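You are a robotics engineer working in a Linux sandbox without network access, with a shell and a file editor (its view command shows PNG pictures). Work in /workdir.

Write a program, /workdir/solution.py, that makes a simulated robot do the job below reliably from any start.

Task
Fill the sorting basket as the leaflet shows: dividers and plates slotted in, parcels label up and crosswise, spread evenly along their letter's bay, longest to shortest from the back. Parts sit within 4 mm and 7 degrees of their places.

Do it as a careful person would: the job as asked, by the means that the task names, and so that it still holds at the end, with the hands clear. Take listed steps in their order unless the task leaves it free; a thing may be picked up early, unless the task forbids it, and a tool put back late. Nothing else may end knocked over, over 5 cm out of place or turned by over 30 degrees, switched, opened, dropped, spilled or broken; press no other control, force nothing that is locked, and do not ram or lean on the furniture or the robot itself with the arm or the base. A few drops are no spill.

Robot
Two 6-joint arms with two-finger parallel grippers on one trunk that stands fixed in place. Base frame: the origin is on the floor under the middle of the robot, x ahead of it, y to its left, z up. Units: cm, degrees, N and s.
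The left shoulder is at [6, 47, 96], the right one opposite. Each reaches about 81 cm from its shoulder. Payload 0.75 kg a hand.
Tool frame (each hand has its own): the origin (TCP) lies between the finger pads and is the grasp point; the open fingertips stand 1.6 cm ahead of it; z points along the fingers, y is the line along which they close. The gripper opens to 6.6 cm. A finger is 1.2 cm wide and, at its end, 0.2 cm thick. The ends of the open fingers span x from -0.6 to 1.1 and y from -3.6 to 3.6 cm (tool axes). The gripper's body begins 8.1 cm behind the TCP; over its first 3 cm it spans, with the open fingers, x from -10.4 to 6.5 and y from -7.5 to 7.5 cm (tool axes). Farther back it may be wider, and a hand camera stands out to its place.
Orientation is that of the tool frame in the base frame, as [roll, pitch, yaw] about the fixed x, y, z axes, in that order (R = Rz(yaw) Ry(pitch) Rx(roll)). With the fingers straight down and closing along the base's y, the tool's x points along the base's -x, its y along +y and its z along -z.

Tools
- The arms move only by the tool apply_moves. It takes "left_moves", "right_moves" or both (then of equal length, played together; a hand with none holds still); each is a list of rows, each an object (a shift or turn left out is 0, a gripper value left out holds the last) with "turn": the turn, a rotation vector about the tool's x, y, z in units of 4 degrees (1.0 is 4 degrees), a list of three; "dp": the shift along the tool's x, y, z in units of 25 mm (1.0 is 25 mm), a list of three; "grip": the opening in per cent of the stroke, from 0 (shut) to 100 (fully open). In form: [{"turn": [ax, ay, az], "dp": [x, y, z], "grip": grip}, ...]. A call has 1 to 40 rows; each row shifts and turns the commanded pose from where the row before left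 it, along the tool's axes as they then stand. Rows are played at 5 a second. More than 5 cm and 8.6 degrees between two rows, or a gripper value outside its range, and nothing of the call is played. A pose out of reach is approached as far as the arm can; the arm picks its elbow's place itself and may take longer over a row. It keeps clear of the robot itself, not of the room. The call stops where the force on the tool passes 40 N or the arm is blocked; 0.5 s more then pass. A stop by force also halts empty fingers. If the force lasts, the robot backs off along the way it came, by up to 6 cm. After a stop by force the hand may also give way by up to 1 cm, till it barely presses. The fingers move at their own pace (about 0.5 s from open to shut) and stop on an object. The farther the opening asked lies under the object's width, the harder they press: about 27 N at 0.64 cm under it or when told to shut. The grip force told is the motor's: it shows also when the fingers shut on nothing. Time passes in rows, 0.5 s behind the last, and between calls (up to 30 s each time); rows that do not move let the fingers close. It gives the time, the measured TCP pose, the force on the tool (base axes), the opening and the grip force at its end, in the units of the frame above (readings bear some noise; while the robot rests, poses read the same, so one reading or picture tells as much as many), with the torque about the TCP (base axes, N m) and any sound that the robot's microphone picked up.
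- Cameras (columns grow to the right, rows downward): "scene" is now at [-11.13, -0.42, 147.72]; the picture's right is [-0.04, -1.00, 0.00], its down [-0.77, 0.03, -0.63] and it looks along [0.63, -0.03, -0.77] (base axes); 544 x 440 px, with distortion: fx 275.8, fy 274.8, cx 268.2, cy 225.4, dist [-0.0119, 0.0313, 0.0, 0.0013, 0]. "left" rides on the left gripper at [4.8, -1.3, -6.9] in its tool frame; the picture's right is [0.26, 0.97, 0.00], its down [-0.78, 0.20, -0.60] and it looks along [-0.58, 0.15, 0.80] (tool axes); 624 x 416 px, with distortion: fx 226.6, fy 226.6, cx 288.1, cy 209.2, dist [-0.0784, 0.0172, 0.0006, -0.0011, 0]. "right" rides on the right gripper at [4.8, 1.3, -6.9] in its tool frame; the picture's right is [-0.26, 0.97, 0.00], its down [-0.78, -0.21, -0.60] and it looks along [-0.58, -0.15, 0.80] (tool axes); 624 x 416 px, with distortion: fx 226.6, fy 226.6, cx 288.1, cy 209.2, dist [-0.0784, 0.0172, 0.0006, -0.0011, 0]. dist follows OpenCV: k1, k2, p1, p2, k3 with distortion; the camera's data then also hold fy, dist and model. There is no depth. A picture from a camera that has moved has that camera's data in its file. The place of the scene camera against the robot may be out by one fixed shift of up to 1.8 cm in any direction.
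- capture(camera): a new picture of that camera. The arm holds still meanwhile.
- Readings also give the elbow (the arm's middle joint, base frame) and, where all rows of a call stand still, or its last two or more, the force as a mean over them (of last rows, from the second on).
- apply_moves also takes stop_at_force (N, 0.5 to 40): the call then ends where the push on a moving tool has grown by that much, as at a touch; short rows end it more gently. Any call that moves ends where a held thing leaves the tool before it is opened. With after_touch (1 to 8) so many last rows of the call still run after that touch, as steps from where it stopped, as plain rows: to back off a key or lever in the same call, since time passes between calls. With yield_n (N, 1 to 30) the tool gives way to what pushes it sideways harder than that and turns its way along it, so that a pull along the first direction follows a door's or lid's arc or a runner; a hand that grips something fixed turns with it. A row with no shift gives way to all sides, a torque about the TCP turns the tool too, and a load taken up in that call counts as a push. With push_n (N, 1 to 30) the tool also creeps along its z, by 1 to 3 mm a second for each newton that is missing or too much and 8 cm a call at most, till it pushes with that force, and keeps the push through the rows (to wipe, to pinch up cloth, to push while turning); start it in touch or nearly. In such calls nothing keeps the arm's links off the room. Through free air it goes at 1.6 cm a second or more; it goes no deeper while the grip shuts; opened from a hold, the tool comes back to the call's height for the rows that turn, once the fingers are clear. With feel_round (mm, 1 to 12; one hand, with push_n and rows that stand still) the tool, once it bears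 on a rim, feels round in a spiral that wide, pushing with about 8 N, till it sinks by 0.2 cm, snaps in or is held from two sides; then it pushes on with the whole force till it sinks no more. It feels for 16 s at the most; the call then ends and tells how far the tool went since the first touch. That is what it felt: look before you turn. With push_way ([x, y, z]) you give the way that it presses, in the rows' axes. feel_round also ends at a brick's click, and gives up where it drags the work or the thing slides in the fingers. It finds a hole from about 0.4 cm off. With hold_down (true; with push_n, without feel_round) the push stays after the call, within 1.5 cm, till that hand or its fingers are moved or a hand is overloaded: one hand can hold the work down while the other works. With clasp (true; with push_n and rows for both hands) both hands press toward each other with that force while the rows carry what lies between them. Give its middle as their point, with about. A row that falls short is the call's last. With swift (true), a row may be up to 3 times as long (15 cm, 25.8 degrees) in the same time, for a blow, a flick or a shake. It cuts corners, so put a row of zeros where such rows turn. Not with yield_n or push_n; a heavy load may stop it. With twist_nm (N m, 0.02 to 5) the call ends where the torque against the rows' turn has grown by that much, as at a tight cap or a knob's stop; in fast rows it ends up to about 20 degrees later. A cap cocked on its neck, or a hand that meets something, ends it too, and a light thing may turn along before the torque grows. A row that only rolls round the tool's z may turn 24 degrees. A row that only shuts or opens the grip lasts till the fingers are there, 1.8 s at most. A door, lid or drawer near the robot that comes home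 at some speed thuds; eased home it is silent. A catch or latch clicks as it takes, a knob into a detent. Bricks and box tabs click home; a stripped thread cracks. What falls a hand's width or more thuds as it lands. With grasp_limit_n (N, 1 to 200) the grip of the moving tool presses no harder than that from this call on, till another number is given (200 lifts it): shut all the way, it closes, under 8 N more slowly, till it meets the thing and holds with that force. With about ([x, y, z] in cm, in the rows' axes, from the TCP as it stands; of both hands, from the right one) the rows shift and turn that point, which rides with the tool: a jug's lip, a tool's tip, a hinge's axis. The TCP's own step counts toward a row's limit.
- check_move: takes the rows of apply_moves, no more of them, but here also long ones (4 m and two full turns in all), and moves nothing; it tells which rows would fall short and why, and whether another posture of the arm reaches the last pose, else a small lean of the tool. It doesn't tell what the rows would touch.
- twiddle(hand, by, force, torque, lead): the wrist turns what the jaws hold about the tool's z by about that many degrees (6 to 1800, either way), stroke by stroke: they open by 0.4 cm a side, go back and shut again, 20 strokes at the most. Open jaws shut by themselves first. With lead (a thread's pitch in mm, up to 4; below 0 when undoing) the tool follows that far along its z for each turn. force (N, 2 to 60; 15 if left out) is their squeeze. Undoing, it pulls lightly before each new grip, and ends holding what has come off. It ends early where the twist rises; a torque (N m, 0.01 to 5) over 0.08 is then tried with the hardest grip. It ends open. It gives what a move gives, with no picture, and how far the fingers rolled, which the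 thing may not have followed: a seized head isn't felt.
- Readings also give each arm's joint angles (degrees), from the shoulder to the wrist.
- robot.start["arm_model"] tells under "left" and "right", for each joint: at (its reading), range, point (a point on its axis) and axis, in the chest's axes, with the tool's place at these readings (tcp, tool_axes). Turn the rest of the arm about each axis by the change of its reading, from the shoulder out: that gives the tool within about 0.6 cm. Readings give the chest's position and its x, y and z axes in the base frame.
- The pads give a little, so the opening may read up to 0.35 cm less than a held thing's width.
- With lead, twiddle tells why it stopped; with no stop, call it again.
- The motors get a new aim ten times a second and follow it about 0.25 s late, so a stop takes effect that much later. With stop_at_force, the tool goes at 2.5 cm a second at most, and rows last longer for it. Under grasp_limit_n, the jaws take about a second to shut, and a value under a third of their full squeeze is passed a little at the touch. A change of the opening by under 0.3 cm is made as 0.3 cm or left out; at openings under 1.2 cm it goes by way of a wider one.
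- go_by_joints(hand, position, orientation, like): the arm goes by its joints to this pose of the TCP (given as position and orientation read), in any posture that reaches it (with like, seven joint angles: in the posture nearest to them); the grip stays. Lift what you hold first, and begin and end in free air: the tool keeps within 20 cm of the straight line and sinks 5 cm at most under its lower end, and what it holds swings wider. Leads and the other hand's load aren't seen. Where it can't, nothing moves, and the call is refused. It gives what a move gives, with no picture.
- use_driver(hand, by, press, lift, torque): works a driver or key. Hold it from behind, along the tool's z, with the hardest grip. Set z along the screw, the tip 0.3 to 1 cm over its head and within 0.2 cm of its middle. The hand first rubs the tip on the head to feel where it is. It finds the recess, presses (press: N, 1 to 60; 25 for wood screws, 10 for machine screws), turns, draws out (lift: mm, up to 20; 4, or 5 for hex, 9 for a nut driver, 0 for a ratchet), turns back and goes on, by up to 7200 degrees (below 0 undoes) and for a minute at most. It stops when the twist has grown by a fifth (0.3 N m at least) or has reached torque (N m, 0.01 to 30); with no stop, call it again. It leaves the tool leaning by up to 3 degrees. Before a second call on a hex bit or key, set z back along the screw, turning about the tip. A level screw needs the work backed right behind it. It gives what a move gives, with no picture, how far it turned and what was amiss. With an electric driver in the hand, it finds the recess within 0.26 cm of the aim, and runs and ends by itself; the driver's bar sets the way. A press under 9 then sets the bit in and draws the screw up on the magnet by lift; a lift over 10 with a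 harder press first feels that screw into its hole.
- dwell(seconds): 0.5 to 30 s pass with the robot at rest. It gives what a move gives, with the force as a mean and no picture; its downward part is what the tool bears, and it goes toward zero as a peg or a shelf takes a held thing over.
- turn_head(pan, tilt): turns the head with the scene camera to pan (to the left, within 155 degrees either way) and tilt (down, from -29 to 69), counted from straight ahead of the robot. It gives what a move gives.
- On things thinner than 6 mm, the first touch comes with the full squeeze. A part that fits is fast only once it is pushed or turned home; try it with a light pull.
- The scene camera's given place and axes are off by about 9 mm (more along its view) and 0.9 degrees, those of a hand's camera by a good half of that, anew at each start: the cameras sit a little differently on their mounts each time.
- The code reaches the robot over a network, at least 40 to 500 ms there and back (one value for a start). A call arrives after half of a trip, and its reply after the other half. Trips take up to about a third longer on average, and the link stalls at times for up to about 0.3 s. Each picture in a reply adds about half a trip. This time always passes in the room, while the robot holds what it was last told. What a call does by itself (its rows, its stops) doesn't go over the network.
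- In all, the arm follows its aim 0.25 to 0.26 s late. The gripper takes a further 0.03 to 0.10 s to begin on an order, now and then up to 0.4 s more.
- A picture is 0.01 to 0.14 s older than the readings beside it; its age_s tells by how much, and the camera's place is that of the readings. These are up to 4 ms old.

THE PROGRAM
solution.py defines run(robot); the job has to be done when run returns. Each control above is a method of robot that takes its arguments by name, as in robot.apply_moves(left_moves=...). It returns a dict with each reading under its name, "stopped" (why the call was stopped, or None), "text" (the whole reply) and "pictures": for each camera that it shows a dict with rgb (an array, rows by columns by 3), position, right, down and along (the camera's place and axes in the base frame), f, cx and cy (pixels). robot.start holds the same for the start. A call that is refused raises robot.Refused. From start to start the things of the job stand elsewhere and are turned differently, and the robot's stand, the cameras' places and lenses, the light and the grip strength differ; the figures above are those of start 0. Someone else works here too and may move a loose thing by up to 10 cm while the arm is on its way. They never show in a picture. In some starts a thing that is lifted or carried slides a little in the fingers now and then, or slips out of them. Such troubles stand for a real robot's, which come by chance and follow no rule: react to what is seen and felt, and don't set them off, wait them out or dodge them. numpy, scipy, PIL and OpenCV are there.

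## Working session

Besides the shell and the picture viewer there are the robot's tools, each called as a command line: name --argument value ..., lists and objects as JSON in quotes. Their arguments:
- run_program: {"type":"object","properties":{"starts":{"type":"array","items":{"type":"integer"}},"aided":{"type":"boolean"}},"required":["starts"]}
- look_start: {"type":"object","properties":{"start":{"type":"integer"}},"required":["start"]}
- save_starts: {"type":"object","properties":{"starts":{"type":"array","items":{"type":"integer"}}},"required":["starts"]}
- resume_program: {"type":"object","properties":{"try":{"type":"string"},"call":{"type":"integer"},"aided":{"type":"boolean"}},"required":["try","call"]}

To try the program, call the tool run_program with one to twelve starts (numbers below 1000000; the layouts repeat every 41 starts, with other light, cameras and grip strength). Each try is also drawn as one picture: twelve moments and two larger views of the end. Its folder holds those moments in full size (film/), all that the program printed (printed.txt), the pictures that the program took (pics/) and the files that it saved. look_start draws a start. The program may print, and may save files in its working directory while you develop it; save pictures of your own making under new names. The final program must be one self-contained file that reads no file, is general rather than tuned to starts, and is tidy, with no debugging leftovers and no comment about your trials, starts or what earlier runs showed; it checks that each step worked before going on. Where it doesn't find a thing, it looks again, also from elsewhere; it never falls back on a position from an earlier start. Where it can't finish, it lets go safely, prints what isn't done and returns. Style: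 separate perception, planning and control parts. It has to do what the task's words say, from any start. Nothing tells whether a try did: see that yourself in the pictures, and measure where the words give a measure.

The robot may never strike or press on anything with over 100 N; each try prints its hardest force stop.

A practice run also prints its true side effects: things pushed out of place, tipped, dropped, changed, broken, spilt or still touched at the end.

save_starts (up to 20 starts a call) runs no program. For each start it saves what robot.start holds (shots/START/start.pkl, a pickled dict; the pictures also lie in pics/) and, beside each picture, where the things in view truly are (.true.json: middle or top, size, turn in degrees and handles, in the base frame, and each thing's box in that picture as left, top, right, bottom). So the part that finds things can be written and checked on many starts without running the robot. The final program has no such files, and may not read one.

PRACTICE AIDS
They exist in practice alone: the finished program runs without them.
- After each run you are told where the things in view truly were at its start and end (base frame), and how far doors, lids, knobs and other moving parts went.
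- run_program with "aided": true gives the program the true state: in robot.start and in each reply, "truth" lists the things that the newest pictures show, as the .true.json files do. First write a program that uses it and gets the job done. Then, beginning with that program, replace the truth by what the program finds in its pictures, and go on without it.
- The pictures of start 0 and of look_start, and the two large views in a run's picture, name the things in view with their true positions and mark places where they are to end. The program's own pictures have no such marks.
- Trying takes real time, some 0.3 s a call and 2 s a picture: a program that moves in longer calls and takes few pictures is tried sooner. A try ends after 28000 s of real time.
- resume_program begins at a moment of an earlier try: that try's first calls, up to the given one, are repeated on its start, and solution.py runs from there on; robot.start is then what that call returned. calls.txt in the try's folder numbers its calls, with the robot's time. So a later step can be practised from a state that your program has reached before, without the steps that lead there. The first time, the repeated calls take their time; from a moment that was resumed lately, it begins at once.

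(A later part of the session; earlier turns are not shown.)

```bash
cd /workdir; cat src/10_geometry.py src/30_kit.py src/35_world.py
```

```text
"""Fill the sorting basket as its leaflet shows.

Lengths are in cm and angles in degrees. A pose is a 4 x 4 matrix, and most helpers also take stacks of poses.
The file has five parts: geometry and models, perception, planning, control, and the job itself.
"""
import collections
import contextlib
import copy
import functools
import itertools
from dataclasses import dataclass, field

import cv2
import numpy as np
from scipy import ndimage
from scipy.optimize import least_squares, linear_sum_assignment
from scipy.spatial import cKDTree
from scipy.spatial.transform import Rotation


class Trouble(Exception):
    """A step could not be done as planned."""


# ======================================================================================================================
# Geometry
# ======================================================================================================================

def shift(x=0.0, y=0.0, z=0.0):
    """The pose that only shifts."""
    x, y, z = np.broadcast_arrays(x, y, z)
    out = np.tile(np.eye(4), x.shape + (1, 1))
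    out[..., :3, 3] = np.stack([x, y, z], axis=-1)
    return out


def turn(axis, angle):
    """The pose that only turns, about the axis 'x', 'y' or 'z'."""
    angle = np.radians(angle)
    i, j = {"x": (1, 2), "y": (2, 0), "z": (0, 1)}[axis]
    out = np.tile(np.eye(4), np.shape(angle) + (1, 1))
    out[..., i, i] = out[..., j, j] = np.cos(angle)
    out[..., j, i] = np.sin(angle)
    out[..., i, j] = -np.sin(angle)
    return out


def make_pose(rotation, position):
    out = np.eye(4)
    out[:3, :3], out[:3, 3] = rotation, position
    return out


def flat_pose(x, y, z, yaw):
    return shift(x, y, z) @ turn("z", yaw)


def from_vector(vector):
    """The pose of a shift and a rotation vector."""
    return make_pose(Rotation.from_rotvec(vector[3:], degrees=True).as_matrix(), vector[:3])


def to_vector(pose):
    return np.r_[pose[:3, 3], Rotation.from_matrix(pose[:3, :3]).as_rotvec(degrees=True)]


def inverse(pose):
    out = np.zeros_like(pose)
    out[..., :3, :3] = np.swapaxes(pose[..., :3, :3], -1, -2)
    out[..., :3, 3:] = -out[..., :3, :3] @ pose[..., :3, 3:]
    out[..., 3, 3] = 1
    return out


def apply(pose, points):
    return np.asarray(points) @ np.swapaxes(pose[..., :3, :3], -1, -2) + pose[..., None, :3, 3]


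def yaw_of(pose):
    return np.degrees(np.arctan2(pose[..., 1, 0], pose[..., 0, 0]))


def levelled(pose, z):
    """The level pose at a height that has the place and the heading of a pose."""
    return flat_pose(*pose[:2, 3], z, yaw_of(pose))


def wrap(angle, period=360.0):
    return (angle + period / 2) % period - period / 2


def unit(vector):
    return vector / np.linalg.norm(vector, axis=-1, keepdims=True)


def difference(a, b):
    """How far two poses lie apart, as a length and an angle."""
    vector = to_vector(inverse(a) @ b)
    return np.linalg.norm(vector[:3]), np.linalg.norm(vector[3:])


def alike(a, b, length, angle):
    return all(np.less_equal(difference(a, b), (length, angle)))


def blend(a, b, step=0.5, angle=3.0):
    """Poses along the straight way from a to b, without a."""
    length, swing = difference(a, b)
    count = int(max(length / step, swing / angle)) + 1
    vector = to_vector(inverse(a) @ b)
    return np.array([a @ from_vector(vector * k / count) for k in range(1, count + 1)])


def grid(*axes):
    """All combinations of the values on the axes, as one array for each axis."""
    return [values.ravel() for values in np.meshgrid(*axes, indexing="ij")]


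def box_edges(low, high, spacing):
    """Points on the edges of a box."""
    points = np.column_stack(grid(*[np.linspace(a, b, int(np.ceil((b - a) / spacing)) + 1) for a, b in zip(low, high)]))
    return points[(np.isclose(points, low) | np.isclose(points, high)).sum(axis=1) >= 2]


def box_corners(half):
    return np.column_stack(grid((-1, 1), (-1, 1), (-1, 1))) * half


def box_distance(points, low, high):
    """The distance of points from a box, below zero inside it."""
    beyond = np.maximum(low - points, points - high)
    return np.linalg.norm(np.maximum(beyond, 0), axis=-1) + np.minimum(beyond.max(axis=-1), 0)


# ======================================================================================================================
# Model of the kit
#
# The basket frame lies on the middle of the basket's floor, with x to its back and y to its left. The frame of a part
# lies in its middle: x along its length, y across it, z up, so that a parcel's letter stands upright toward +y.
# ======================================================================================================================

TABLE_TOP, BOARD_TOP, BASKET_FLOOR = 75.0, 75.8, 76.2
BOARD_HALF, LIP_HALF, BASKET_ON_BOARD = np.array([19.0, 44.0]), np.array([0.5, 44.0, 1.5]), 1.2
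LEAFLET_FOOT, LEAFLET_SIDE, LEAFLET_SLOPE, LEAFLET_TOP = 23.0, 8.0, 1.8, 103.0  # from the middle of the board
TABLE_FRONT, TABLE_SIDE = -20.5, 58.0  # from the middle of the board
FLOOR_HALF, RIM_HALF, RIM_TOP = np.array([12.3, 16.3]), np.array([15.7, 19.6]), 10.7
RIM_PINCH, RIM_WIDTH = (-14.9, 9.7), 1.4  # x and z at which the front rim is held, and its width
SLOT_Y, RIB_TOP = 5.57, 5.75
POCKET_X, POCKET_TOP, POCKET_FLOOR = 15.1, 12.4, 10.85
SLOT_DEPTH = {"parcel": 0.0, "plate": POCKET_TOP - POCKET_FLOOR, "divider": RIB_TOP}
BAY_Y = {"A": 11.17, "B": 0.0, "C": -11.17}
HOLE_STEP = np.array([0.78, 0.39])
# The strokes of the letters, for a height of 1.
LETTERS = {"A": [[(-0.38, -0.48), (0, 0.5), (0.4, -0.5)], [(-0.25, -0.18), (0.28, -0.2)]],
           "B": [[(0.13, 0.03), (0.26, 0.21), (0.18, 0.44), (-0.37, 0.48), (-0.37, -0.47), (0.06, -0.51), (0.3, -0.33),
                  (0.32, -0.15), (0.13, 0.03), (-0.37, 0.04)]],
           "C": [[(0.3, 0.38), (0.07, 0.5), (-0.21, 0.4), (-0.38, 0.1), (-0.28, -0.32), (-0.06, -0.5), (0.17, -0.49),
                  (0.3, -0.39)]]}


@dataclass(eq=False)
class Part:
    name: str
    kind: str
    size: np.ndarray
    place: np.ndarray  # in the basket frame
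    letter: str = ""
    letter_height: float = 0.0
    label_skew: float = 0.0


def divider(name, y):
    return Part(name, "divider", np.array([27.2, 0.4, 7.8]), flat_pose(0, y, 3.9, 0))


def plate(letter):
    place = flat_pose(POCKET_X, BAY_Y[letter], POCKET_FLOOR + 2.75, -90)
    return Part(f"plate {letter}", "plate", np.array([4.0, 0.4, 5.5]), place, letter)


def parcel(name, letter, x, size, *label):
    place = flat_pose(x, BAY_Y[letter], size[2] / 2, -90)
    return Part(f"{name} parcel", "parcel", np.array(size), place, letter, *label)


# What the leaflet shows, in the order of its steps.
DIVIDERS = [divider("left divider", SLOT_Y), divider("right divider", -SLOT_Y)]
PLATES = [plate("A"), plate("C"), plate("B")]
PARCELS = [parcel("thick", "A", 8.68, (8.9, 4.9, 4.0), 2.01, -2.0),
           parcel("flat", "A", 1.68, (7.7, 4.1, 1.9), 1.97, 0.0),
           parcel("tiny", "A", -9.48, (4.7, 2.9, 1.8), 1.52, 1.7),
           parcel("roll", "A", -4.3, (6.5, 3.0, 2.4), 1.57, 0.0),
           parcel("long", "B", 7.9, (9.1, 4.5, 3.0), 2.2, 0.0),
           parcel("short", "B", -0.03, (6.9, 3.9, 2.6), 2.2, 1.0),
           parcel("slim", "B", -7.9, (5.5, 2.9, 2.0), 1.66, 0.0),
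           parcel("wide", "C", 7.98, (8.5, 5.3, 2.6), 2.07, -1.1),
           parcel("square", "C", -0.12, (6.1, 4.9, 3.2), 2.11, 0.0),
           parcel("stubby", "C", -8.03, (4.9, 3.3, 2.8), 1.84, 1.1)]
PARTS = DIVIDERS + PLATES + PARCELS


FLIPS = np.array([np.eye(4), turn("z", 180), turn("x", 180), turn("y", 180)])  # a box looks the same after these


def turned_like(pose, model):
    """Of the two ways round in which a divider or a plate looks the same, the one that is nearer to a model."""
    return pose if pose[:3, 0] @ model[:3, 0] > 0 else pose @ FLIPS[1]


def is_upright(part, pose):
    """Whether this is a divider or a plate that stands on its edge."""
    return part.kind != "parcel" and abs(pose[2, 2]) > 0.7


def is_hole(index):
    """Whether the basket's floor has a hole at these (row, half column) numbers; its middle has a blank patch."""
    row, column = np.moveaxis(index, -1, 0)
    blank = (row >= -2) & (row <= 3) & (column >= -12) & (column <= 14)
    return (abs(row) <= 14) & (abs(column) <= 38) & ((row + column) % 2 == 0) & ~blank


def basket_height(x, y):
    """The height of the basket over its floor at places in its frame, and not a number beside it."""
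    corner = 1.5
    beyond = np.hypot(np.maximum(abs(x) - FLOOR_HALF[0] + corner, 0), np.maximum(abs(y) - FLOOR_HALF[1] + corner, 0))
    height = np.interp(beyond - corner, [0, 1.7, 2.0, 3.45], [0, 8.9, RIM_TOP, RIM_TOP], right=np.nan)
    height = np.where((abs(x) < 5.4) & (height > 10), 11.3, height)
    height = np.where((abs(x) > 11.6) & (abs(abs(y) - SLOT_Y) < 0.5), np.maximum(height, RIB_TOP), height)
    pocket = (abs(x - POCKET_X) < 0.6) & (abs(wrap(y, BAY_Y["A"])) < 2.35) & (abs(y) < 15)
    return np.where(pocket, POCKET_TOP, height)


def rounded_outline(half, radius, z):
    """Points round a level rectangle with round corners."""
    angle = np.radians(np.linspace(0, 90, 4))
    quarter = np.column_stack([half[0] - radius + radius * np.cos(angle), half[1] - radius + radius * np.sin(angle)])
    flat = np.vstack([quarter * signs for signs in ((1, 1), (-1, 1), (-1, -1), (1, -1))])
    return np.column_stack([flat, np.full(len(flat), z)])


BASKET_SHAPE = np.vstack([rounded_outline(RIM_HALF, 4.0, RIM_TOP - 0.2), rounded_outline(FLOOR_HALF + 0.2, 1.5, -0.4)])
# Points on the outer edge of the rim, beside the corners, handles and pockets, each with its outward direction.
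RIM_EDGE = np.array([(-15.55, y, 10.45, -1, 0, 0) for y in np.arange(-15, 15.1, 1.25)]
                    + [(15.55, side * y, 10.45, 1, 0, 0) for side in (1, -1) for y in (3.5, 4.5, 5.5, 6.5, 7.5, 15)]
                    + [(end * x, side * 19.33, 10.45, 0, side, 0) for side in (1, -1) for end in (1, -1)
                       for x in (6.5, 7.5, 8.5, 9.5, 10.5, 11.5)])


def shape_of(part):
    """Points whose hull is the part."""
    half = part.size / 2
    if part.kind == "parcel":
        return np.vstack([rounded_outline(half - inset, 0.45 - inset, sign * (half[2] - drop))
                          for inset, drop in ((0.0, 0.45), (0.13, 0.13), (0.4, 0.0)) for sign in (-1, 1)])
    corners = box_corners(half)
    if part.kind == "divider":
        corners[corners[:, 2] < 0, 0] *= 0.915
    return corners


def label_half(parcel):
    return np.array([min(4.1, parcel.size[0] - 1.85), parcel.size[1] - 0.65]) / 2


def stands_of(part, pose):
    """The wooden blocks that hold a divider or a plate at first, each as a pose and half its size."""
    places, half = ((-8.0, 8.0), (1.5, 1.2, 0.85)) if part.kind == "divider" else ((0.0,), (2.6, 0.95, 0.75))
    return [(levelled(pose, BOARD_TOP + half[2]) @ shift(x), np.array(half)) for x in places]


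class World:
    """What is known of the room: where the basket stands and where each part lies."""

    def __init__(self, basket):
        self.home = self.basket = basket
        self.poses = {}  # of the parts that are at rest
        self.last_seen = {}  # the points at which parts went missing
        self.stands = []  # each as a pose and half its size

    @property
    def board(self):
        return self.home @ shift(-BASKET_ON_BOARD, 0, BOARD_TOP - BASKET_FLOOR)

    def target(self, part):
        return self.basket @ part.place

    def in_basket(self, pose):
        return (abs((inverse(self.basket) @ pose)[:2, 3]) < RIM_HALF).all()

    def move_basket(self, basket):
        """The basket has moved with all that is in it."""
        for part, pose in self.poses.items():
            if self.in_basket(pose):
                self.poses[part] = basket @ inverse(self.basket) @ pose
        self.basket = basket

    def forget(self, part):
        self.last_seen[part] = self.poses.pop(part)[:3, 3]

    def settle(self, part, pose):
        """Enters a measured pose. A slot holds a divider or a plate more exactly than pictures can tell."""
        slots = [self.target(each) for each in PARTS if each.kind == part.kind != "parcel"]
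        self.poses[part] = next((slot for slot in slots if alike(turned_like(pose, slot), slot, 0.45, 5.0)), pose)

    def add_stands(self):
        self.stands = [stand for part, pose in self.poses.items() if is_upright(part, pose)
                       for stand in stands_of(part, pose)]

    def sort_dividers(self):
        """The dividers are alike, so the one that lies farther to the left is taken for the left one."""
        poses = [self.poses.pop(part) for part in DIVIDERS if part in self.poses]
        self.poses.update(zip(DIVIDERS, sorted(poses, key=lambda pose: -pose[1, 3])))

    def with_basket(self, basket):
        """The world as it would be with the basket at another place."""
        world = copy.copy(self)
        world.poses = dict(self.poses)
        world.move_basket(basket)
        return world

    @staticmethod
    def _local(frame, places):
        return np.moveaxis((places[..., :2] - frame[:2, 3]) @ frame[:2, :2], -1, 0)

    def ground(self, places):
        """The height of the table, the board or the basket's floor at these places."""
        height = np.full(places.shape[:-1], TABLE_TOP)
        for frame, half in ((self.board, BOARD_HALF), (self.basket, FLOOR_HALF)):
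            x, y = self._local(frame, places)
            height = np.where((abs(x) < half[0]) & (abs(y) < half[1]), frame[2, 3], height)
        return height

    def on_table(self, places):
        x, y = self._local(self.board, places)
        return (x > TABLE_FRONT) & (abs(y) < TABLE_SIDE) & ((x < LEAFLET_FOOT) | (y < LEAFLET_SIDE))

    def fixtures(self, places):
        """The height of the basket's walls, the leaflet and the robot's own stand, and 0 elsewhere."""
        wall = np.nan_to_num(basket_height(*self._local(self.basket, places)))
        x, y = self._local(self.board, places)
        leaflet = np.minimum(TABLE_TOP + (x - LEAFLET_FOOT) * LEAFLET_SLOPE, LEAFLET_TOP)
        shoulder = np.hypot(places[..., 0] - SHOULDER["left"][0], abs(places[..., 1]) - SHOULDER["left"][1])
        return np.max([(wall > 0) * (BASKET_FLOOR + wall), (x > LEAFLET_FOOT) * (y > LEAFLET_SIDE) * leaflet,
                       (places[..., 0] < PLATFORM_FRONT) * PLATFORM_TOP, (shoulder < 11) * 104.0], axis=0)

    def is_free(self, point, without=()):
        return all(box_distance(apply(inverse(pose), [point]), -part.size / 2, part.size / 2) > 0.5
                   for part, pose in self.poses.items() if part not in without)

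    def is_vacant(self, slot):
        return all(difference(slot, taken)[0] > 2 for taken in self.poses.values())

    def in_place(self, part, length, angle):
        return part in self.poses and alike(self.poses[part], self.target(part), length, angle)

    def boxes(self, without=None):
        """The board's lip and the parts at rest, each as a pose and half its size."""
        lip = (self.board @ shift(BOARD_HALF[0], 0, LIP_HALF[2]), LIP_HALF)
        return [lip] + [(pose, part.size / 2) for part, pose in self.poses.items() if part is not without]


class Relief:
    """The room as a map of heights."""

    CELL, CORNER, CELLS = 0.25, np.array([5.0, -72.0]), np.array([400, 576])

    def __init__(self, world, without=None, more_boxes=(), sink_ground=0.0):
        places = self.CORNER + self.CELL * (np.moveaxis(np.indices(self.CELLS), 0, -1) + 0.5)
        self.heights = np.maximum(world.ground(places) - sink_ground, world.fixtures(places)).astype(np.float32)
        for pose, half in [*world.boxes(without), *more_boxes]:
            corners = apply(pose, box_corners(half))
            cells = (corners[:, 1::-1] - self.CORNER[::-1]) / self.CELL - 0.5
            top = cv2.fillConvexPoly(np.zeros_like(self.heights), cv2.convexHull(np.round(8 * cells).astype(np.int32)),
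                                     float(corners[:, 2].max()), shift=3)
            self.heights = np.maximum(self.heights, top)

    def at(self, points):
        cells = np.clip(((points[..., :2] - self.CORNER) / self.CELL).astype(int), 0, self.CELLS - 1)
        return self.heights[cells[..., 0], cells[..., 1]]
```

```bash
cd /workdir; cat src/40_views.py; cat src/44_parts.py | head -130
```

```text
# ======================================================================================================================
# Perception: pictures and outlines
# ======================================================================================================================

class View:
    """A picture together with the pose of the camera that took it."""

    def __init__(self, picture, hand=None, opening=0.0):
        self.rgb = np.asarray(picture["rgb"])
        self.focal = np.array([picture["f"], picture.get("fy", picture["f"])])
        self.middle = np.array([picture["cx"], picture["cy"]])
        self.lens = np.asarray(picture.get("dist", np.zeros(5)), float)
        axes = Rotation.from_matrix(np.column_stack([picture["right"], picture["down"], picture["along"]]))
        self.told_pose = self.pose = make_pose(axes.as_matrix(), picture["position"])
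        self.hand, self.opening = hand, opening
        self.tool = self.joints = None
        self.board_tint = None  # how the board looks to this camera
        self.free = np.ones(self.rgb.shape[:2], np.uint8)

    def __hash__(self):
        return id(self.rgb)

    def __eq__(self, view):
        """Views of one picture share what is computed from its pixels."""
        return self.rgb is view.rgb

    @property
    def matrix(self):
        return np.array([[self.focal[0], 0, self.middle[0]], [0, self.focal[1], self.middle[1]], [0, 0, 1]])

    def flatten(self, points):
        """Where points of the room fall in an ideal camera of focal length 1."""
        local = apply(inverse(self.pose), points)
        return local[..., :2] / np.maximum(local[..., 2:], 1e-3)

    def project(self, points):
        x, y = np.moveaxis(np.clip(self.flatten(points), -5, 5), -1, 0)
        k1, k2, p1, p2, k3 = self.lens
        r2 = np.minimum(x * x + y * y, 4.0)
        gain = 1 + r2 * (k1 + r2 * (k2 + r2 * k3))
        bent = np.stack([x * gain + 2 * p1 * x * y + p2 * (r2 + 2 * x * x),
                         y * gain + 2 * p2 * x * y + p1 * (r2 + 2 * y * y)], axis=-1)
        return bent * self.focal + self.middle

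    def on_level(self, pixels, z):
        """Where the rays through these pixels meet a level plane."""
        flat = cv2.undistortPointsIter(np.asarray(pixels, float).reshape(-1, 1, 2), self.matrix, self.lens, None, None,
                                       (cv2.TERM_CRITERIA_COUNT, 20, 0))[:, 0]
        rays = np.column_stack([flat, np.ones(len(flat))]) @ self.pose[:3, :3].T
        return self.pose[:3, 3] + rays * ((z - self.pose[2, 3]) / np.minimum(rays[:, 2], -1e-3))[:, None]

    def cover(self, points, margin=0):
        """The pixels that the hull of these points covers."""
        mask = np.zeros(self.free.shape, np.uint8)
        ahead = points[apply(inverse(self.pose), points)[:, 2] > 0.3]
        if len(ahead) > 2:
            hull = cv2.convexHull(np.round(self.project(ahead) * 8).astype(np.int32))
            cv2.fillConvexPoly(mask, hull, 1, shift=3)
            if margin:
                cv2.polylines(mask, [hull], True, 1, thickness=2 * margin, shift=3)
        return mask

    def mask_fingers(self):
        self.free = self.unmasked().past_fingers(self.tool, self.opening, margin=5).free

    def without(self, pixels):
        view = copy.copy(self)
        view.free = self.free * (pixels == 0)
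        return view

    def past_fingers(self, tool, opening, margin):
        """This view without the pixels that the fingers of a tool cover."""
        fingers = np.split(apply(tool, finger_points(opening)), 2)
        return self.without(sum(self.cover(finger, margin) for finger in fingers))

    def unmasked(self):
        view = copy.copy(self)
        view.free = np.ones_like(self.free)
        return view

    def down_to(self, level, relief):
        """This view without the pixels whose rays meet something known before they come down to a level."""
        height, width = self.free.shape
        ends = self.on_level(np.column_stack(grid(np.arange(1, height, 3), np.arange(1, width, 3))[::-1]), level)
        shares = np.arange(0.05, 13, 0.35)[:, None, None] / max(self.pose[2, 3] - level, 1.0)
        rays = ends + shares.clip(0, 1) * (self.pose[:3, 3] - ends)
        hidden = (relief.at(rays) >= rays[..., 2]).any(axis=0).reshape((height + 1) // 3, -1).astype(np.uint8)
        return self.without(cv2.resize(hidden, (width, height), interpolation=cv2.INTER_NEAREST))


def sample(image, pixels):
    """The values of a one-channel image at these pixels, and 0 outside it."""
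    flat = pixels.reshape(-1, 2)
    values = ndimage.map_coordinates(image, (flat[:, 1], flat[:, 0]), order=1, output=np.float32)
    return values.reshape(pixels.shape[:-1])


@functools.lru_cache(maxsize=4)
def smoothed(view, sigma):
    return cv2.GaussianBlur(view.rgb.astype(np.float32), (0, 0), sigma)


def redness(view, sigma=0.8):
    """About 1 on the basket and 0 on everything else."""
    red, green, blue = cv2.split(smoothed(view, sigma))
    return np.clip(((red - green) / (red + green + 8) - 0.12) / 0.16, 0, 1) * (blue < red)


def outline_samples(view, points, count):
    """Points of the room that lie evenly round the outline of a hull, with the outward directions in the picture."""
    flat = view.flatten(points)
    order = cv2.convexHull((flat * 1000).astype(np.float32), returnPoints=False)[:, 0]
    order = np.r_[order, order[0]]
    along = np.r_[0, np.cumsum(np.linalg.norm(np.diff(flat[order], axis=0), axis=1) + 1e-9)]
    stations = (np.arange(count) + 0.5) / count * along[-1]
    here, ahead = (np.column_stack([np.interp(stations + lead, along, axis) for axis in points[order].T])
                   for lead in (0, along[-1] * 1e-4))
    tangent = unit(view.project(ahead) - view.project(here) + 1e-12)
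    return here, np.column_stack([tangent[:, 1], -tangent[:, 0]])


def find_edges(view, evidence, points, reach, count):
    """Looks across a hull's outline for the step in the evidence. Gives points, normals, edge pixels and contrasts."""
    here, normals = outline_samples(view, points, count)
    pixels = view.project(here)
    scale = view.focal[0] / np.linalg.norm(here - view.pose[:3, 3], axis=1)
    offsets = np.maximum(reach * scale, 3.0)[:, None] * np.linspace(-1, 1, 25)
    lines = pixels[:, None] + offsets[..., None] * normals[:, None]
    seen = sample(view.free, lines) > 0.99
    values = np.where(seen, sample(evidence, lines) - 0.5, 0)
    step = np.argmax(np.cumsum(values, axis=1) - 0.002 * abs(np.arange(25) - 12), axis=1).clip(0, 23)
    rows, inside = np.arange(count), np.arange(25) <= step[:, None]
    before, after = values[rows, step], values[rows, step + 1]
    share = np.clip(before / np.maximum(before - after, 1e-6), 0, 1)
    found = offsets[rows, step] + share * (offsets[:, 1] - offsets[:, 0])
    contrast = np.minimum((values * inside).sum(1) / (step + 1), -(values * ~inside).sum(1) / (24 - step)) * 2
    visible = seen[:, 8:17].all(axis=1)
    contrast = np.where(seen[rows, step] & seen[rows, step + 1] & (step > 0) & (step < 23), contrast.clip(0, 1), 0)
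    return here[visible], normals[visible], (pixels + found[:, None] * normals)[visible], contrast[visible]


@dataclass
class Fit:
    pose: np.ndarray
    score: float  # 1 for a perfect match
    seen: float  # the share that is visible


def refine(misfit, pose, doubt, frame, stages):
    """Moves a pose until its misfit is least, stage by stage. Gives the pose and the last gaps and weights.

    The doubt tells how far it may plausibly shift along and turn about the axes of the frame. For a stack of poses the
    misfit gives the gaps of each, in units beyond which a gap is an outlier, and the weights of the gaps.
    """
    centre = make_pose(frame[:3, :3], pose[:3, 3])
    doubt, change = np.asarray(doubt, float), np.zeros(6)
    nudge = np.diag(np.minimum(1.0, np.repeat([0.02, 0.3], 3) / doubt))

    def moved(vector):
        return centre @ from_vector(vector * doubt) @ inverse(centre) @ pose

    for stage in stages:
        gaps, weights = misfit(np.array([moved(change + vector) for vector in (np.zeros(6), *nudge)]), stage)
        slope, step = (gaps[0] - gaps[1:]).T / np.diag(nudge), np.zeros(6)
        for _ in range(4):
            robust = weights / (1 + (gaps[0] - slope @ step) ** 2)
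            step = np.linalg.solve((slope.T * robust) @ slope + np.eye(6), (slope.T * robust) @ gaps[0] - change)
        change = change + step
    return moved(change), gaps[0] - slope @ step, weights


def fit_outline(views, evidences, shape, pose, doubt, reaches=(1.0, 0.6, 0.4, 0.3, 0.3), frame=np.eye(4), count=60,
                lowest=0.0):
    """Moves a convex shape until its outline, from the lowest level up, lies on the evidence's edges in all views."""
    def misfit(poses, reach):
        gaps, weights = [], []
        for view, evidence in zip(views, evidences):
            found = find_edges(view, evidence, apply(poses[0], shape), reach, count)
            here, normals, edges, contrast = (each[found[0][:, 2] > lowest] for each in found)
            size = np.linalg.norm(here - view.pose[:3, 3], axis=1) / view.focal[0]
            gap = ((edges - view.project(apply(poses @ inverse(poses[0]), here))) * normals).sum(axis=-1) * size
            gaps.append(gap / (0.4 * reach))
            weights.append(contrast * (0.2 * reach) ** 2 / (0.12 ** 2 + size ** 2))
        return np.hstack(gaps), np.concatenate(weights)

    pose, gaps, weights = refine(misfit, pose, doubt, frame, reaches)
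    whole = sum((outline_samples(view, apply(pose, shape), count)[0][:, 2] > lowest).sum() for view in views)
    on_edge = (weights > 0) * np.exp(-(gaps * 0.4 * reaches[-1] / 0.2) ** 2)
    return Fit(pose, on_edge.mean() if len(gaps) else 0.0, len(gaps) / max(whole, 1))


# ======================================================================================================================
# Perception: finding parts by their labels and by their shapes
# ======================================================================================================================

ON_LEVEL = (0.6, 0.6, 0.03, 0.3, 0.3, 10.0)  # the doubt about a part that rests on a known level
IN_A_SLOT = (0.2, 0.2, 0.03, 0.3, 0.3, 1.0)
AT_A_SLANT = (0.6, 0.6, 0.15, 10.0, 10.0, 10.0)
LABEL_MATCH = 0.86  # the least score of a label that is recognised
LEAST_MATCH = {"parcel": (0.4, 0.4), "plate": (0.5, 0.4), "divider": (0.4, 0.25)}  # an outline's score and share seen


@dataclass(eq=False)
class Zone:
    """Views of what lies round a centre."""
    views: list
    centre: np.ndarray
    radius: float

    def has(self, pose, margin=0.0):
        return np.linalg.norm(pose[:2, 3] - self.centre[:2]) < self.radius + margin


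def sheet(half, cell):
    """The points of a level picture that is centred on the origin."""
    x, y = np.meshgrid(*[np.arange(-round(size / cell), round(size / cell) + 1) * cell for size in half])
    return np.dstack([x, y, np.zeros_like(x)])


def scan(picture, cell, template, yaws, noise, most):
    """Where a turned template best correlates with a level picture, as scores with poses in the picture's frame."""
    middle, found = (np.array(picture.shape[::-1]) - 1) / 2, []
    kernel = (template - template.mean()) / template.std() / template.size
    for yaw in yaws:
        turned = cv2.warpAffine(picture, cv2.getRotationMatrix2D(tuple(middle), float(yaw), 1), picture.shape[::-1])
        spread = cv2.blur(turned ** 2, template.shape[::-1]) - cv2.blur(turned, template.shape[::-1]) ** 2
        scores = cv2.filter2D(turned, -1, kernel) / np.sqrt(spread.clip(0) + noise ** 2)
        peaks = np.argwhere((scores == cv2.dilate(scores, np.ones((7, 7)))) & (scores > 0.25))
        peaks = peaks[(abs(peaks[:, ::-1] - middle) <= middle - np.array(template.shape[::-1]) // 2).all(axis=1)]
        for peak in peaks[np.argsort(-scores[tuple(peaks.T)])[:most]]:
            found.append((scores[tuple(peak)], yaw, (peak[::-1] - middle) * cell))
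    best = []
    for score, yaw, place in sorted(found, key=lambda item: -item[0]):
        pose = turn("z", yaw) @ shift(*place)
        if all(np.linalg.norm((pose - kept)[:3, 3]) > 2.0 for _, kept in best):
            best.append((score, pose))
            if len(best) == most:
                break
    return best


@functools.cache
def label_pattern(parcel, blur, cell):
    """Points on the top of a parcel in and round its label, and how bright they look through a blur."""
    half, fine = label_half(parcel), 0.02
    on_paper = apply(turn("z", -parcel.label_skew), sheet(half + 1.5, fine))
    canvas = (abs(on_paper[..., :2]) <= half).all(axis=-1).astype(np.float32)
    middle, scale = (np.array(canvas.shape[::-1]) - 1) / 2, parcel.letter_height / fine
    strokes = [np.round(np.array(stroke) * scale + middle).astype(np.int32) for stroke in LETTERS[parcel.letter]]
    cv2.polylines(canvas, strokes, False, 0, round(0.11 * scale))
    points = sheet(half + [0.55, 0.2], cell)
    values = sample(cv2.GaussianBlur(canvas, (0, 0), blur / fine), points[..., :2] / fine + middle)
    return points + [0, 0, parcel.size[2] / 2], values


def paleness(view, sigma):
    """Brightness in which paper stands out from all that is coloured."""
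    return cv2.GaussianBlur(np.sqrt(view.rgb.min(axis=-1).astype(np.float32)), (0, 0), sigma)


def pixel_size(view, pose):
    return np.linalg.norm(pose[:3, 3] - view.pose[:3, 3]) / view.focal[0]


def spot_labels(view, parcel, pose, radius, yaws, most=1):
    """Scores and poses of the parcel, shifted and turned in the plane of its label, at which its label seems to be."""
    cell = 0.18
    points, values = label_pattern(parcel, 0.16, cell)
    pixels = view.project(apply(pose, sheet([radius + 3.6] * 2, cell) + [0, 0, parcel.size[2] / 2]))
    picture = sample(paleness(view, round(max(0.12 / pixel_size(view, pose), 0.5), 1)), pixels)
    return [(score, pose @ at) for score, at in scan(picture, cell, values, yaws, 0.3, most)]


def detail(pictures, seen, sigma=5.0):
    """What is left of a stack of pictures without shade and gloss, at the pixels that are seen."""
    def nearby(values):
        return ndimage.gaussian_filter(values * seen, (0, sigma, sigma), mode="constant", truncate=2.5)

    share = nearby(np.ones_like(pictures[:1])) + 1e-6
    fine = pictures - nearby(pictures) / share
    energy = nearby(fine ** 2) / share
    fine = (fine / np.sqrt(energy + 0.3 * energy[:, seen].mean(axis=1)[:, None, None] + 1e-6))[:, seen]
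    return (fine - fine.mean(axis=1, keepdims=True)) / (fine.std(axis=1, keepdims=True) + 1e-6)


def fit_label(view, parcel, pose, doubt, frame=np.eye(4)):
    """Moves a parcel until its label matches the view."""
    size, fit = pixel_size(view, pose), Fit(pose, 0.0, 0.0)

    def misfit(poses, blur):
        points, values = label_pattern(parcel, round(float(np.hypot(blur, size)), 2), 0.1)
        pixels = view.project(apply(poses[:, None], points))
        seen = sample(view.free, pixels[0]) > 0.99
        fit.score, fit.seen = 0.0, seen.mean()
        if fit.seen < 0.4:
            return np.zeros((len(poses), 0)), np.zeros(0)
        found, values = detail(sample(paleness(view, round(blur / size, 1)), pixels), seen), detail(values[None], seen)
        fit.score = np.mean(found[0] * values[0])
        return (found - values) / 0.6, np.full(seen.sum(), 0.1)

    fit.pose = refine(misfit, pose, doubt, frame, (0.2, 0.2, 0.14, 0.14, 0.1, 0.1, 0.1))[0]
    return fit


@functools.lru_cache(maxsize=11)
def tints(view):
    """How green, how warm and how bright each pixel is. The first two do not change with shade."""
    red, green, blue = cv2.split(np.log(smoothed(view, 1.2) + 4))
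    return np.dstack([green - (red + blue) / 2, red - blue, (red + green + blue) / 3])


def board_tint(views, world):
    """The tint of the bare board beside the basket."""
    x, y = grid(np.arange(-16, 17), np.r_[-42:-23, 24:43])
    values = []
    for view in views:
        pixels = view.project(apply(world.board, np.column_stack([x, y, np.zeros(len(x))])))
        columns, rows = np.round(pixels[sample(view.free, pixels) > 0.99]).astype(int).T
        values.append(tints(view)[rows, columns])
    values = np.vstack(values)
```

```bash
cd /workdir; cat src/44_parts.py | tail -n +131; cat src/63_eyes.py
```

```text
    tint = np.median(values, axis=0)
    for _ in range(3):
        tint = np.median(values[(abs(values - tint) < [0.025, 0.06, 1.0]).all(axis=1)], axis=0)
    return tint


def ramp(values, zero, one):
    return np.clip((values - zero) / (one - zero), 0, 1)


def likeness(view, part):
    """About 1 where a pixel has the part's colour, and 0 elsewhere."""
    green, warm, bright = cv2.split(tints(view) - view.board_tint)
    if part.kind == "plate":
        mirrors_basket = ramp(bright, 0.0, -0.5)  # which makes a shaded green face look brown
        colour = {"A": ramp(warm, -0.13, -0.37),
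                  "B": ramp(green - 0.4 * warm.clip(0) * (1 - mirrors_basket), 0.04, 0.17) * ramp(warm, 1.3, 1.0),
                  "C": ramp(warm, 0.6, 0.95) * ramp(green, 0.0, 0.15)}[part.letter]
        return cv2.morphologyEx(colour, cv2.MORPH_CLOSE, np.ones((7, 7)))
    grey = ramp(warm, 0.36, 0.2) * ramp(warm, -0.35, -0.2) * ramp(green, -0.22, -0.12)
    not_board = ramp(green - 0.15 * warm.clip(0) + 0.02 * bright.clip(-0.8, 0), -0.006, -0.034)
    return grey * (np.maximum(not_board, ramp(bright, 0.3, 0.55)) if part.kind == "divider" else not_board)


def spot_shapes(zone, part, lie, world, most):
    """Poses in a zone at which something of the part's colour has its footprint, for one way in which it may lie."""
    cell, extent, middle = 0.3, abs(lie[:3, :3]) @ part.size, shift(*zone.centre[:2])
    places = apply(middle, sheet([zone.radius + extent[:2].max() / 2 + 1] * 2, cell))
    places[..., 2] = world.ground(places)
    heights = (0.5 * extent[2], 0.82 * extent[2]) if is_upright(part, lie) else (0.35 * extent[2], extent[2] - 0.1)
    levels = places + np.multiply.outer(heights, [[[0, 0, 1]]])
    filled, looks = 0.0, 0.05
    for view in zone.views:
        pixels, rays = view.project(levels), levels[1] - view.pose[:3, 3]
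        backed = world.on_table(levels[1] - heights[1] * rays / rays[..., 2:].clip(max=-1.0))
        weight = backed * sample(view.free, pixels).min(axis=0) * (25 / np.linalg.norm(rays, axis=-1)) ** 4
        filled, looks = filled + weight * sample(likeness(view, part), pixels).min(axis=0), looks + weight
    footprint = (abs(sheet(extent[:2] / 2 + 1.2, cell)[..., :2]) < extent[:2] / 2 + 0.05).all(axis=-1)
    picture, template = (cv2.GaussianBlur(np.float32(each), (0, 0), 1.0)
                         for each in (filled / looks * world.on_table(places), footprint))
    spots = scan(picture, cell, template, np.arange(0, 180, min(12, 60 / extent[0])), 0.06, most)
    poses = [middle @ pose for score, pose in spots if score > 0.45]
    return [shift(z=world.ground(pose[:3, 3]) + extent[2] / 2) @ pose @ lie for pose in poses]


def fit_shape(views, part, pose, relief, doubt=ON_LEVEL):
    """Moves a part at rest until its outline matches the views in which most of it shows."""
    foot = pose[2, 3] - abs(pose[2, :3]) @ part.size / 2
    slotted = is_upright(part, pose)
    level = foot + (2.1 if slotted else 0.7)
    outline = apply(pose, box_edges(-part.size / 2, part.size / 2, 1.0))
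    shows = [sample(view.free, view.project(outline)).mean() / pixel_size(view, pose) for view in views]
    views = [views[k].down_to(level, relief) for k in np.argsort(shows)[::-1][:3] if shows[k] >= 0.5 * max(shows)]
    evidences = [likeness(view, part) for view in views]
    if part.kind == "divider":  # its outline tells nothing where it merges with its neighbour or with the wall
        views = [view.without(cv2.erode(each, np.ones((11, 11))) > 0.5) for view, each in zip(views, evidences)]
    return fit_outline(views, evidences, shape_of(part), pose, doubt, reaches=(0.9, 0.6, 0.45, 0.45, 0.45),
                       count=120 if part.kind == "divider" else 60, lowest=level if slotted else 0.0)


def fit_level_label(view, parcel, pose, doubt=ON_LEVEL, loose=AT_A_SLANT, frame=np.eye(4)):
    """Fits a label within the doubt, unless the looser doubt lets it tilt and so explains it clearly better."""
    level = fit_label(view, parcel, pose, doubt, frame)
    if not 0.35 < level.score < 0.93:
        return level
    tilted = fit_label(view, parcel, level.pose, loose, frame)
    return tilted if tilted.score > level.score + 0.035 else level


def find_labelled(zone, parcels, world):
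    """The poses of those parcels whose labels show in a zone. Level ones are picked out first."""
    spots, found = [], {}
    for parcel, view in itertools.product(parcels, zone.views):
        level = shift(*zone.centre[:2], BOARD_TOP + parcel.size[2] / 2)
        for score, pose in spot_labels(view, parcel, level, zone.radius, range(0, 360, 15), most=3):
            ray = pose[:3, 3] - view.pose[:3, 3]
            pose = shift(*(ray / ray[2] * (world.ground(pose[:3, 3]) - BOARD_TOP))) @ pose
            if score > 0.68 and world.on_table(pose[:3, 3]) and world.is_free(pose[:3, 3], without=parcels):
                spots += [(parcel, view, each) for each in pose @ FLIPS[:2]]

    def is_open(parcel, view, pose):
        labels = [view.project(apply(at, [(0, 0, each.size[2] / 2)]))[0] for each, at in [(parcel, pose), *found.items()]]
        return parcel not in found and all(np.hypot(*(labels[0] - taken)) * pixel_size(view, pose) > 2.0
                                           for taken in labels[1:])

    for doubt, least in ((ON_LEVEL, LABEL_MATCH + 0.03), (AT_A_SLANT, LABEL_MATCH)):
        fits = [(parcel, view, fit_label(view, parcel, pose, doubt)) for parcel, view, pose in spots
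                if is_open(parcel, view, pose)]
        options = [(fit.score - 0.1 * (1 - fit.seen) - 0.3 * pixel_size(view, fit.pose), parcel, view, fit.pose)
                   for parcel, view, fit in fits if fit.score > least and fit.seen > 0.6]
        for _, parcel, view, pose in sorted(options, key=lambda option: -option[0]):
            if is_open(parcel, view, pose):
                found[parcel] = pose
    return found


def is_filled(views, divider, pose):
    """Whether the upper half of a divider has its colour wherever it shows, so that it is more than an outline."""
    x, z = grid(np.linspace(-0.42, 0.42, 15), (0.0, 0.2, 0.38))
    points = apply(pose, np.column_stack([x, 0 * x, z]) * divider.size)
    seen = [(view, view.project(points)[sample(view.free, view.project(points)) > 0.99]) for view in views]
    values = np.concatenate([sample(likeness(view, divider), pixels) for view, pixels in seen])
    return values.sum() > 0.9 * len(values)


def shape_options(zone, parts, world):
    """Where in a zone these parts may lie, judged by their outlines: each as a merit, a part and a pose."""
    relief, options = Relief(world), []
    bare = Zone([view.down_to(BASKET_FLOOR + 0.6, relief) for view in zone.views], zone.centre, zone.radius)
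    for part in parts:
        is_parcel = part.kind == "parcel"
        lies = [turn("x", 180), turn("x", 90), turn("y", 90)] if is_parcel else [np.eye(4), turn("x", 90)]
        for rank, lie in enumerate(lies):
            for pose in spot_shapes(bare, part, lie, world, most=5 if part.kind == "divider" else 3):
                fit = fit_shape(zone.views, part, pose, relief)
                score, seen = LEAST_MATCH[part.kind]
                matches = fit.score > score and fit.seen > seen
                solid = part.kind != "divider" or is_filled(bare.views, part, fit.pose)
                if matches and solid and world.is_free(fit.pose[:3, 3]):
                    options.append((fit.score + 0.2 * fit.seen - 0.1 * min(rank, 1), part, fit.pose))
    return options


def find_parts(zones, parts, world):
    """Enters those of the parts that show in the zones in the world: by their labels, then by their outlines."""
    for zone in zones:
        nearby = [parcel for parcel in PARCELS if (zone.has(world.poses[parcel], 5.0) if parcel in world.poses
                                                   else parcel in parts)]
        world.poses.update(find_labelled(zone, nearby, world))
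    for kind in (PLATES, DIVIDERS, PARCELS):
        options = {}
        while missing := [part for part in kind if part in parts and part not in world.poses]:
            options.update({zone: shape_options(zone, missing, world) for zone in zones if zone not in options})
            ranked = [(*option, zone) for zone in zones for option in options[zone] if option[1] in missing]
            if not ranked:
                break
            _, part, pose, zone = max(ranked, key=lambda option: option[0])
            world.poses[part] = pose if part.kind == "parcel" else turned_like(pose, world.target(part))
            del options[zone]


def refit_resting(view, part, world):
    """The pose of a part that lies about where it is expected, or None if the view does not show it there."""
    pose = world.poses[part]
    if part.kind != "parcel" or pose[2, 2] < 0.7:
        doubt = IN_A_SLOT if is_upright(part, pose) else ON_LEVEL
        fit = fit_shape([view], part, pose, Relief(world, without=part), doubt)
        return fit.pose if fit.score > 0.4 and fit.score * fit.seen > 0.065 else None
    view = view.down_to(pose[2, 3] + part.size[2] / 2, Relief(world, without=part))
    for start in [pose] + [spot for _, spot in spot_labels(view, part, pose, 1.5, range(-20, 21, 10))]:
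        fit = fit_level_label(view, part, start)
        if fit.score > LABEL_MATCH and fit.seen > 0.55:
            return fit.pose
    return None


def refit_held_plate(view, plate, pose, tool, opening, lowest):
    """The pose of a plate that the other hand holds, or None. It swings about the line between the fingers."""
    if abs(pose[:3, 1] @ unit((pose - view.pose)[:3, 3])) < 0.25:
        return None
    view, pad = view.past_fingers(tool, opening, margin=2), tool @ shift(*PAD)
    wobble = 3.0 if opening > 1 else 1.0  # a plate that is held by its edges may also stand askew
    evidence, shape = likeness(view, plate), apply(inverse(pad) @ pose, shape_of(plate))
    fits = [fit_outline([view], [evidence], shape, pad @ turn("y", swing), (0.2, 0.2, 0.2, wobble, 6.0, wobble),
                        (0.7, 0.5, 0.4, 0.3, 0.3, 0.3), tool, count=80, lowest=lowest) for swing in (0, 12, -12)]
    best = max(fits, key=lambda fit: fit.score - 0.05 * difference(fit.pose, pad)[0]
               - 0.005 * difference(fit.pose, pad)[1])
    return best.pose @ inverse(pad) @ pose if best.score > 0.7 and best.seen > 0.3 else None


def refit_held_parcel(view, part, pose, tool):
    """The pose of a held parcel that may have slid in the fingers, or None if the view does not tell."""
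    doubt, loose = (0.5, 0.25, 0.5, 0.3, 0.3, 1.0), (0.5, 0.25, 0.5, 1.0, 10.0, 1.0)
    if np.allclose(view.tool, tool):
        view = view.unmasked()
    facing, best = [each for each in pose @ FLIPS if faces(each, view)], Fit(None, LABEL_MATCH, 1.0)
    for sunk in (None, 0.0, 0.8, 1.6):
        starts = facing if sunk is None else [
            spot for each in facing
            for _, spot in spot_labels(view, part, each @ shift(z=-sunk), 1.5, range(-20, 21, 10))]
        for fit in (fit_level_label(view, part, start, doubt, loose, tool) for start in starts):
            fit.score += 0.005 * fit.pose[:3, 0] @ pose[:3, 0]
            if fit.seen > 0.55 and fit.score > best.score:
                best = fit
        if best.score > LABEL_MATCH + 0.04:
            break
    return best.pose


def faces(pose, view):
    """Whether the top of a part is turned toward a camera."""
    return pose[:3, 2] @ unit((view.pose - pose)[:3, 3]) > 0.35
# ======================================================================================================================
# Control: where to look
# ======================================================================================================================

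class Eyes:
    """Takes the cameras to what has to be seen, and enters what they show in the world."""

    SURVEY = {"left": ((-11, 29), (-11, 41), (1, 41), (1, 29), (13, 29), (13, 41)),
              "right": ((-11, -28), (-8, -38), (8, -38), (2, -27), (12, -27))}  # on the board

    def __init__(self, rig):
        self.rig = rig
        self.tints = {}
        self.scene_error = np.eye(4)
        self.vouched_for = set()  # parts that have just been seen well

    @property
    def world(self):
        return self.rig.world

    def picture(self, hand):
        view = View(self.rig.robot.capture(camera=hand)["pictures"][hand], hand, self.rig.arms[hand].opening)
        view.board_tint = self.tints.get(hand)
        return self.rig.calibration.correct(view)

    def overview(self):
        return View(self.rig.robot.capture(camera="scene")["pictures"]["scene"])

    def look_at(self, point, hands=HANDS, earlier=(), lowest=0.0):
        """A near and steep picture of a point, from another side than the earlier ones, or None."""
        choices = []
        for hand in hands:
            options = self.rig.viewpoints(hand, point, (22, 26, 31), lowest)
            costs = 0.2 * options.distance + 0.002 * options.tilt ** 2
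            for view in earlier:
                costs = costs + 8 * ramp(options.sight @ unit(point - view.pose[:3, 3]), 0.85, 1.0)
            choices.append((costs.min(initial=np.inf) + 3 * self.rig.parked(hand), hand, options, costs))
        for _, hand, options, costs in sorted(choices, key=lambda choice: choice[0]):
            if self.rig.go_to_view(hand, options, costs):
                return self.picture(hand)
        return None

    # The basket

    def find_basket(self):
        """Finds the basket, and learns from its floor where the hands and their cameras truly are."""
        rig, rough = self.rig, spot_basket(View(self.rig.robot.start["pictures"]["scene"]))
        for pan, tilt in ((0, 50), (15, 45), (-15, 45), (0, 60)):
            if rough is None:
                rig.robot.turn_head(pan=pan, tilt=tilt)
                rough = spot_basket(self.overview())
        if rough is None:
            raise Trouble("the basket is not to be seen")
        rig.world = World(rough)
        rig.park(*HANDS)
        for hand in HANDS:
            rig.open(hand)
        if self.study_floor(7, doubt=5.0, lowest=BASKET_FLOOR + 18) < 4:
            raise Trouble("a hand's camera does not make out the basket's floor")
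        for hand in 2 * HANDS:
            basket = rig.calibration.add_fingers(hand)
            if basket is not None:
                self.world.basket = basket
        self.world.home = self.world.basket
        self.scene_error = self.world.basket @ inverse(rough)

    def study_floor(self, count, doubt, lowest=0.0):
        """Refines the calibration by looks at the basket's floor. Tells how many were good for the worse hand."""
        self.rig.calibration.new_basket_place(self.world.basket)
        return min([self._study_floor(hand, count, doubt, lowest) for hand in sorted(HANDS, key=self.rig.parked)])

    def _study_floor(self, hand, count, doubt, lowest):
        calibration, good = self.rig.calibration, 0
        tried = [sighting.view.joints for sighting, _ in calibration.sightings if sighting.view.hand == hand]
        spots = itertools.cycle(((0, 0), (4, 8), (4, -8), (-4, 6), (-4, -6)))
        for spot in itertools.islice(spots, 2 * count + 2):
            options = self.rig.viewpoints(hand, (self.world.basket @ shift(*spot))[:3, 3], (22, 26, 30, 35), lowest)
            novelty = np.min([np.linalg.norm((options.joints - joints) * [2, 1.5, 1, 1, 1, 0.5], axis=1)
                              for joints in tried] + [np.full(len(options.joints), 90.0)], axis=0)
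            if not self.rig.go_to_view(hand, options, 0.3 * options.distance + 0.002 * options.tilt ** 2 - 0.1 * novelty):
                continue
            view = self.picture(hand)
            tried.append(view.joints)
            sighting = sight_floor(view, self.world.basket, doubt if good < 3 else 1.5)
            basket = calibration.add(sighting) if sighting and sighting.certain else None
            if basket is not None:
                self.world.move_basket(basket)
                good += 1
                if good == count:
                    break
        return good

    def track_basket(self, view, **options):
        """Corrects the basket's pose from a view. Tells whether the view showed it."""
        basket = sight_basket(view, self.world.basket, **options)
        if basket is not None:
            self.world.move_basket(basket)
        return basket is not None

    def track_basket_by_both(self):
        """Corrects the basket's pose by the mean of what both hands' cameras show."""
        poses = [sight_basket(self.picture(hand), self.world.basket, doubt=0.5, trust=6.0) for hand in HANDS]
        if poses := [pose for pose in poses if pose is not None]:
            self.world.move_basket(levelled(np.mean(poses, axis=0), BASKET_FLOOR))

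    def relocate_basket(self):
        """Finds the basket anew, first from afar and then from near by. Gives the last view."""
        self.rig.park(*HANDS)
        rough, views = spot_basket(self.overview()), []
        if rough is not None and not alike(self.scene_error @ rough, self.world.basket, 2.0, 6.0):
            self.world.move_basket(self.scene_error @ rough)
        for spot in ((0, 0), (-5, 0), (-3, 11), (-3, -11), (4, 11), (4, -11)):
            if view := self.look_at((self.world.basket @ shift(*spot))[:3, 3], earlier=views):
                views.append(view)
                if self.track_basket(view, trust=0.0):
                    return view
        if not (views and self.track_basket(views[0])):
            raise Trouble("the basket's floor is not to be seen")
        return views[0]

    # Parts at rest

    def missing(self):
        held = [held.part for held in self.rig.held.values() if held]
        return [part for part in PARTS if part not in self.world.poses and part not in held]

    def survey(self):
        """Finds the parts on the board on both sides of the basket."""
        world, zones = self.world, []
        for hand in sorted(HANDS, key=self.rig.parked):
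            points = apply(world.board, [(x, y, 3.0) for x, y in self.SURVEY[hand]])
            views = list(filter(None, (self.look_at(point, [hand], lowest=BOARD_TOP + 15) for point in points)))
            if not views:
                raise Trouble(f"the {hand} hand's camera does not get to see the board")
            self.tints[hand] = board_tint(views, world)
            for view in views:
                view.board_tint = self.tints[hand]
            zones.append(Zone(views, (world.board @ shift(0, 34 * SIDE[hand]))[:3, 3], 26.0))
        find_parts(zones, PARTS, world)
        world.add_stands()
        world.sort_dividers()

    def search(self, part, near):
        """Looks for a part round a point, and then all over the table. Tells whether it is found."""
        if part.kind != "parcel" and self.world.in_basket(shift(*near)) and self.world.is_vacant(self.world.target(part)):
            self.world.poses[part] = self.world.target(part)
            self.measure(part)
            if part in self.world.poses:
                return True
        spots = apply(self.world.board, np.column_stack(grid((-12, 2, 16, 28), range(-49, 50, 14), (0,))))
        spots = spots[self.world.on_table(spots)]
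        spots = spots[np.argsort(np.linalg.norm((spots - near)[:, :2], axis=1))]
        return self._find_at(part, near, 3) or any(self._find_at(part, spot, 2) for spot in spots)

    def _find_at(self, part, spot, looks):
        spot, views = np.r_[spot[:2], self.world.ground(spot) + 3.0], []
        while len(views) < looks and (view := self.look_at(spot, earlier=views)):
            views.append(view)
        if views:
            find_parts([Zone(views, spot, 12.0)], self.missing(), self.world)
        if part in self.world.poses:
            self.vouched_for.add(part)
        return part in self.world.poses

    def confirm(self, part, hand):
        """Corrects the pose of the part under a hand. Tells whether it is there, and else takes a better look."""
        view, vouched_for = self.picture(hand), part in self.vouched_for
        self.vouched_for.discard(part)
        if self.world.in_basket(self.world.poses[part]):
            self.track_basket(view)
        pose = refit_resting(view, part, self.world)
        if pose is not None:
            self.world.poses[part] = pose
        elif not vouched_for:
            self.measure(part)
            self.vouched_for |= {part} & self.world.poses.keys()
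        return pose is not None or vouched_for

    def measure(self, part, view=None):
        """Measures where a part lies, in a view or in better ones. Forgets it if it is gone. Gives the last view."""
        world, views = self.world, []
        for looks in range(3):
            if looks or not view:
                view = self.look_at(world.poses[part][:3, 3], earlier=views) or view
                views += [view] if view else []
            if view and (not world.in_basket(world.poses[part]) or self.track_basket(view) or looks == 2):
                pose = refit_resting(view, part, world)
                if pose is not None:
                    world.settle(part, pose)
                    return view
        world.forget(part)
        return view

    # Parts in the hand

    def watch(self, hand):
        """Brings the free hand's camera to see the face, an edge and the foot of a held plate. Tells whether it did."""
        looker, held = other(hand), self.rig.held[hand]
        pose = self.rig.arms[hand].tool @ inverse(held.grip)
        self.rig.open(looker)
        near_corner = (shift(y=2.0 * SIDE[looker]) @ pose @ shift(z=-2.2))[:3, 3]
        options = self.rig.viewpoints(looker, near_corner, (19, 23, 28))
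        costs = 0.15 * options.distance + 10 * ((abs(options.sight @ pose[:3, :3]) - 0.57) ** 2).sum(axis=1)
        costs[options.sight[:, 1] * SIDE[looker] > -0.25] = np.inf
        return self.rig.go_to_view(looker, options, costs + 2.0 * (options.sight[:, 0] < 0))

    def held_pose(self, view, hand, lowest=0.0):
        """Where a view shows the part that a hand holds, or None. A plate has to be seen from the other hand."""
        held, arm = self.rig.held[hand], self.rig.arms[hand]
        pose = arm.tool @ inverse(held.grip)
        if held.part.kind == "parcel":
            return refit_held_parcel(view, held.part, pose, arm.tool)
        if held.part.kind == "plate" and view.hand != hand:
            return refit_held_plate(view, held.part, pose, arm.tool, arm.opening, lowest)
        return None

    def check_grip(self, hand, looker=None):
        """Corrects what is known of how a hand holds its part. Gives the picture."""
        view = self.picture(looker or hand)
        pose = self.held_pose(view, hand)
        if pose is not None:
            self.rig.held[hand].grip = inverse(pose) @ self.rig.arms[hand].tool
        return view
```

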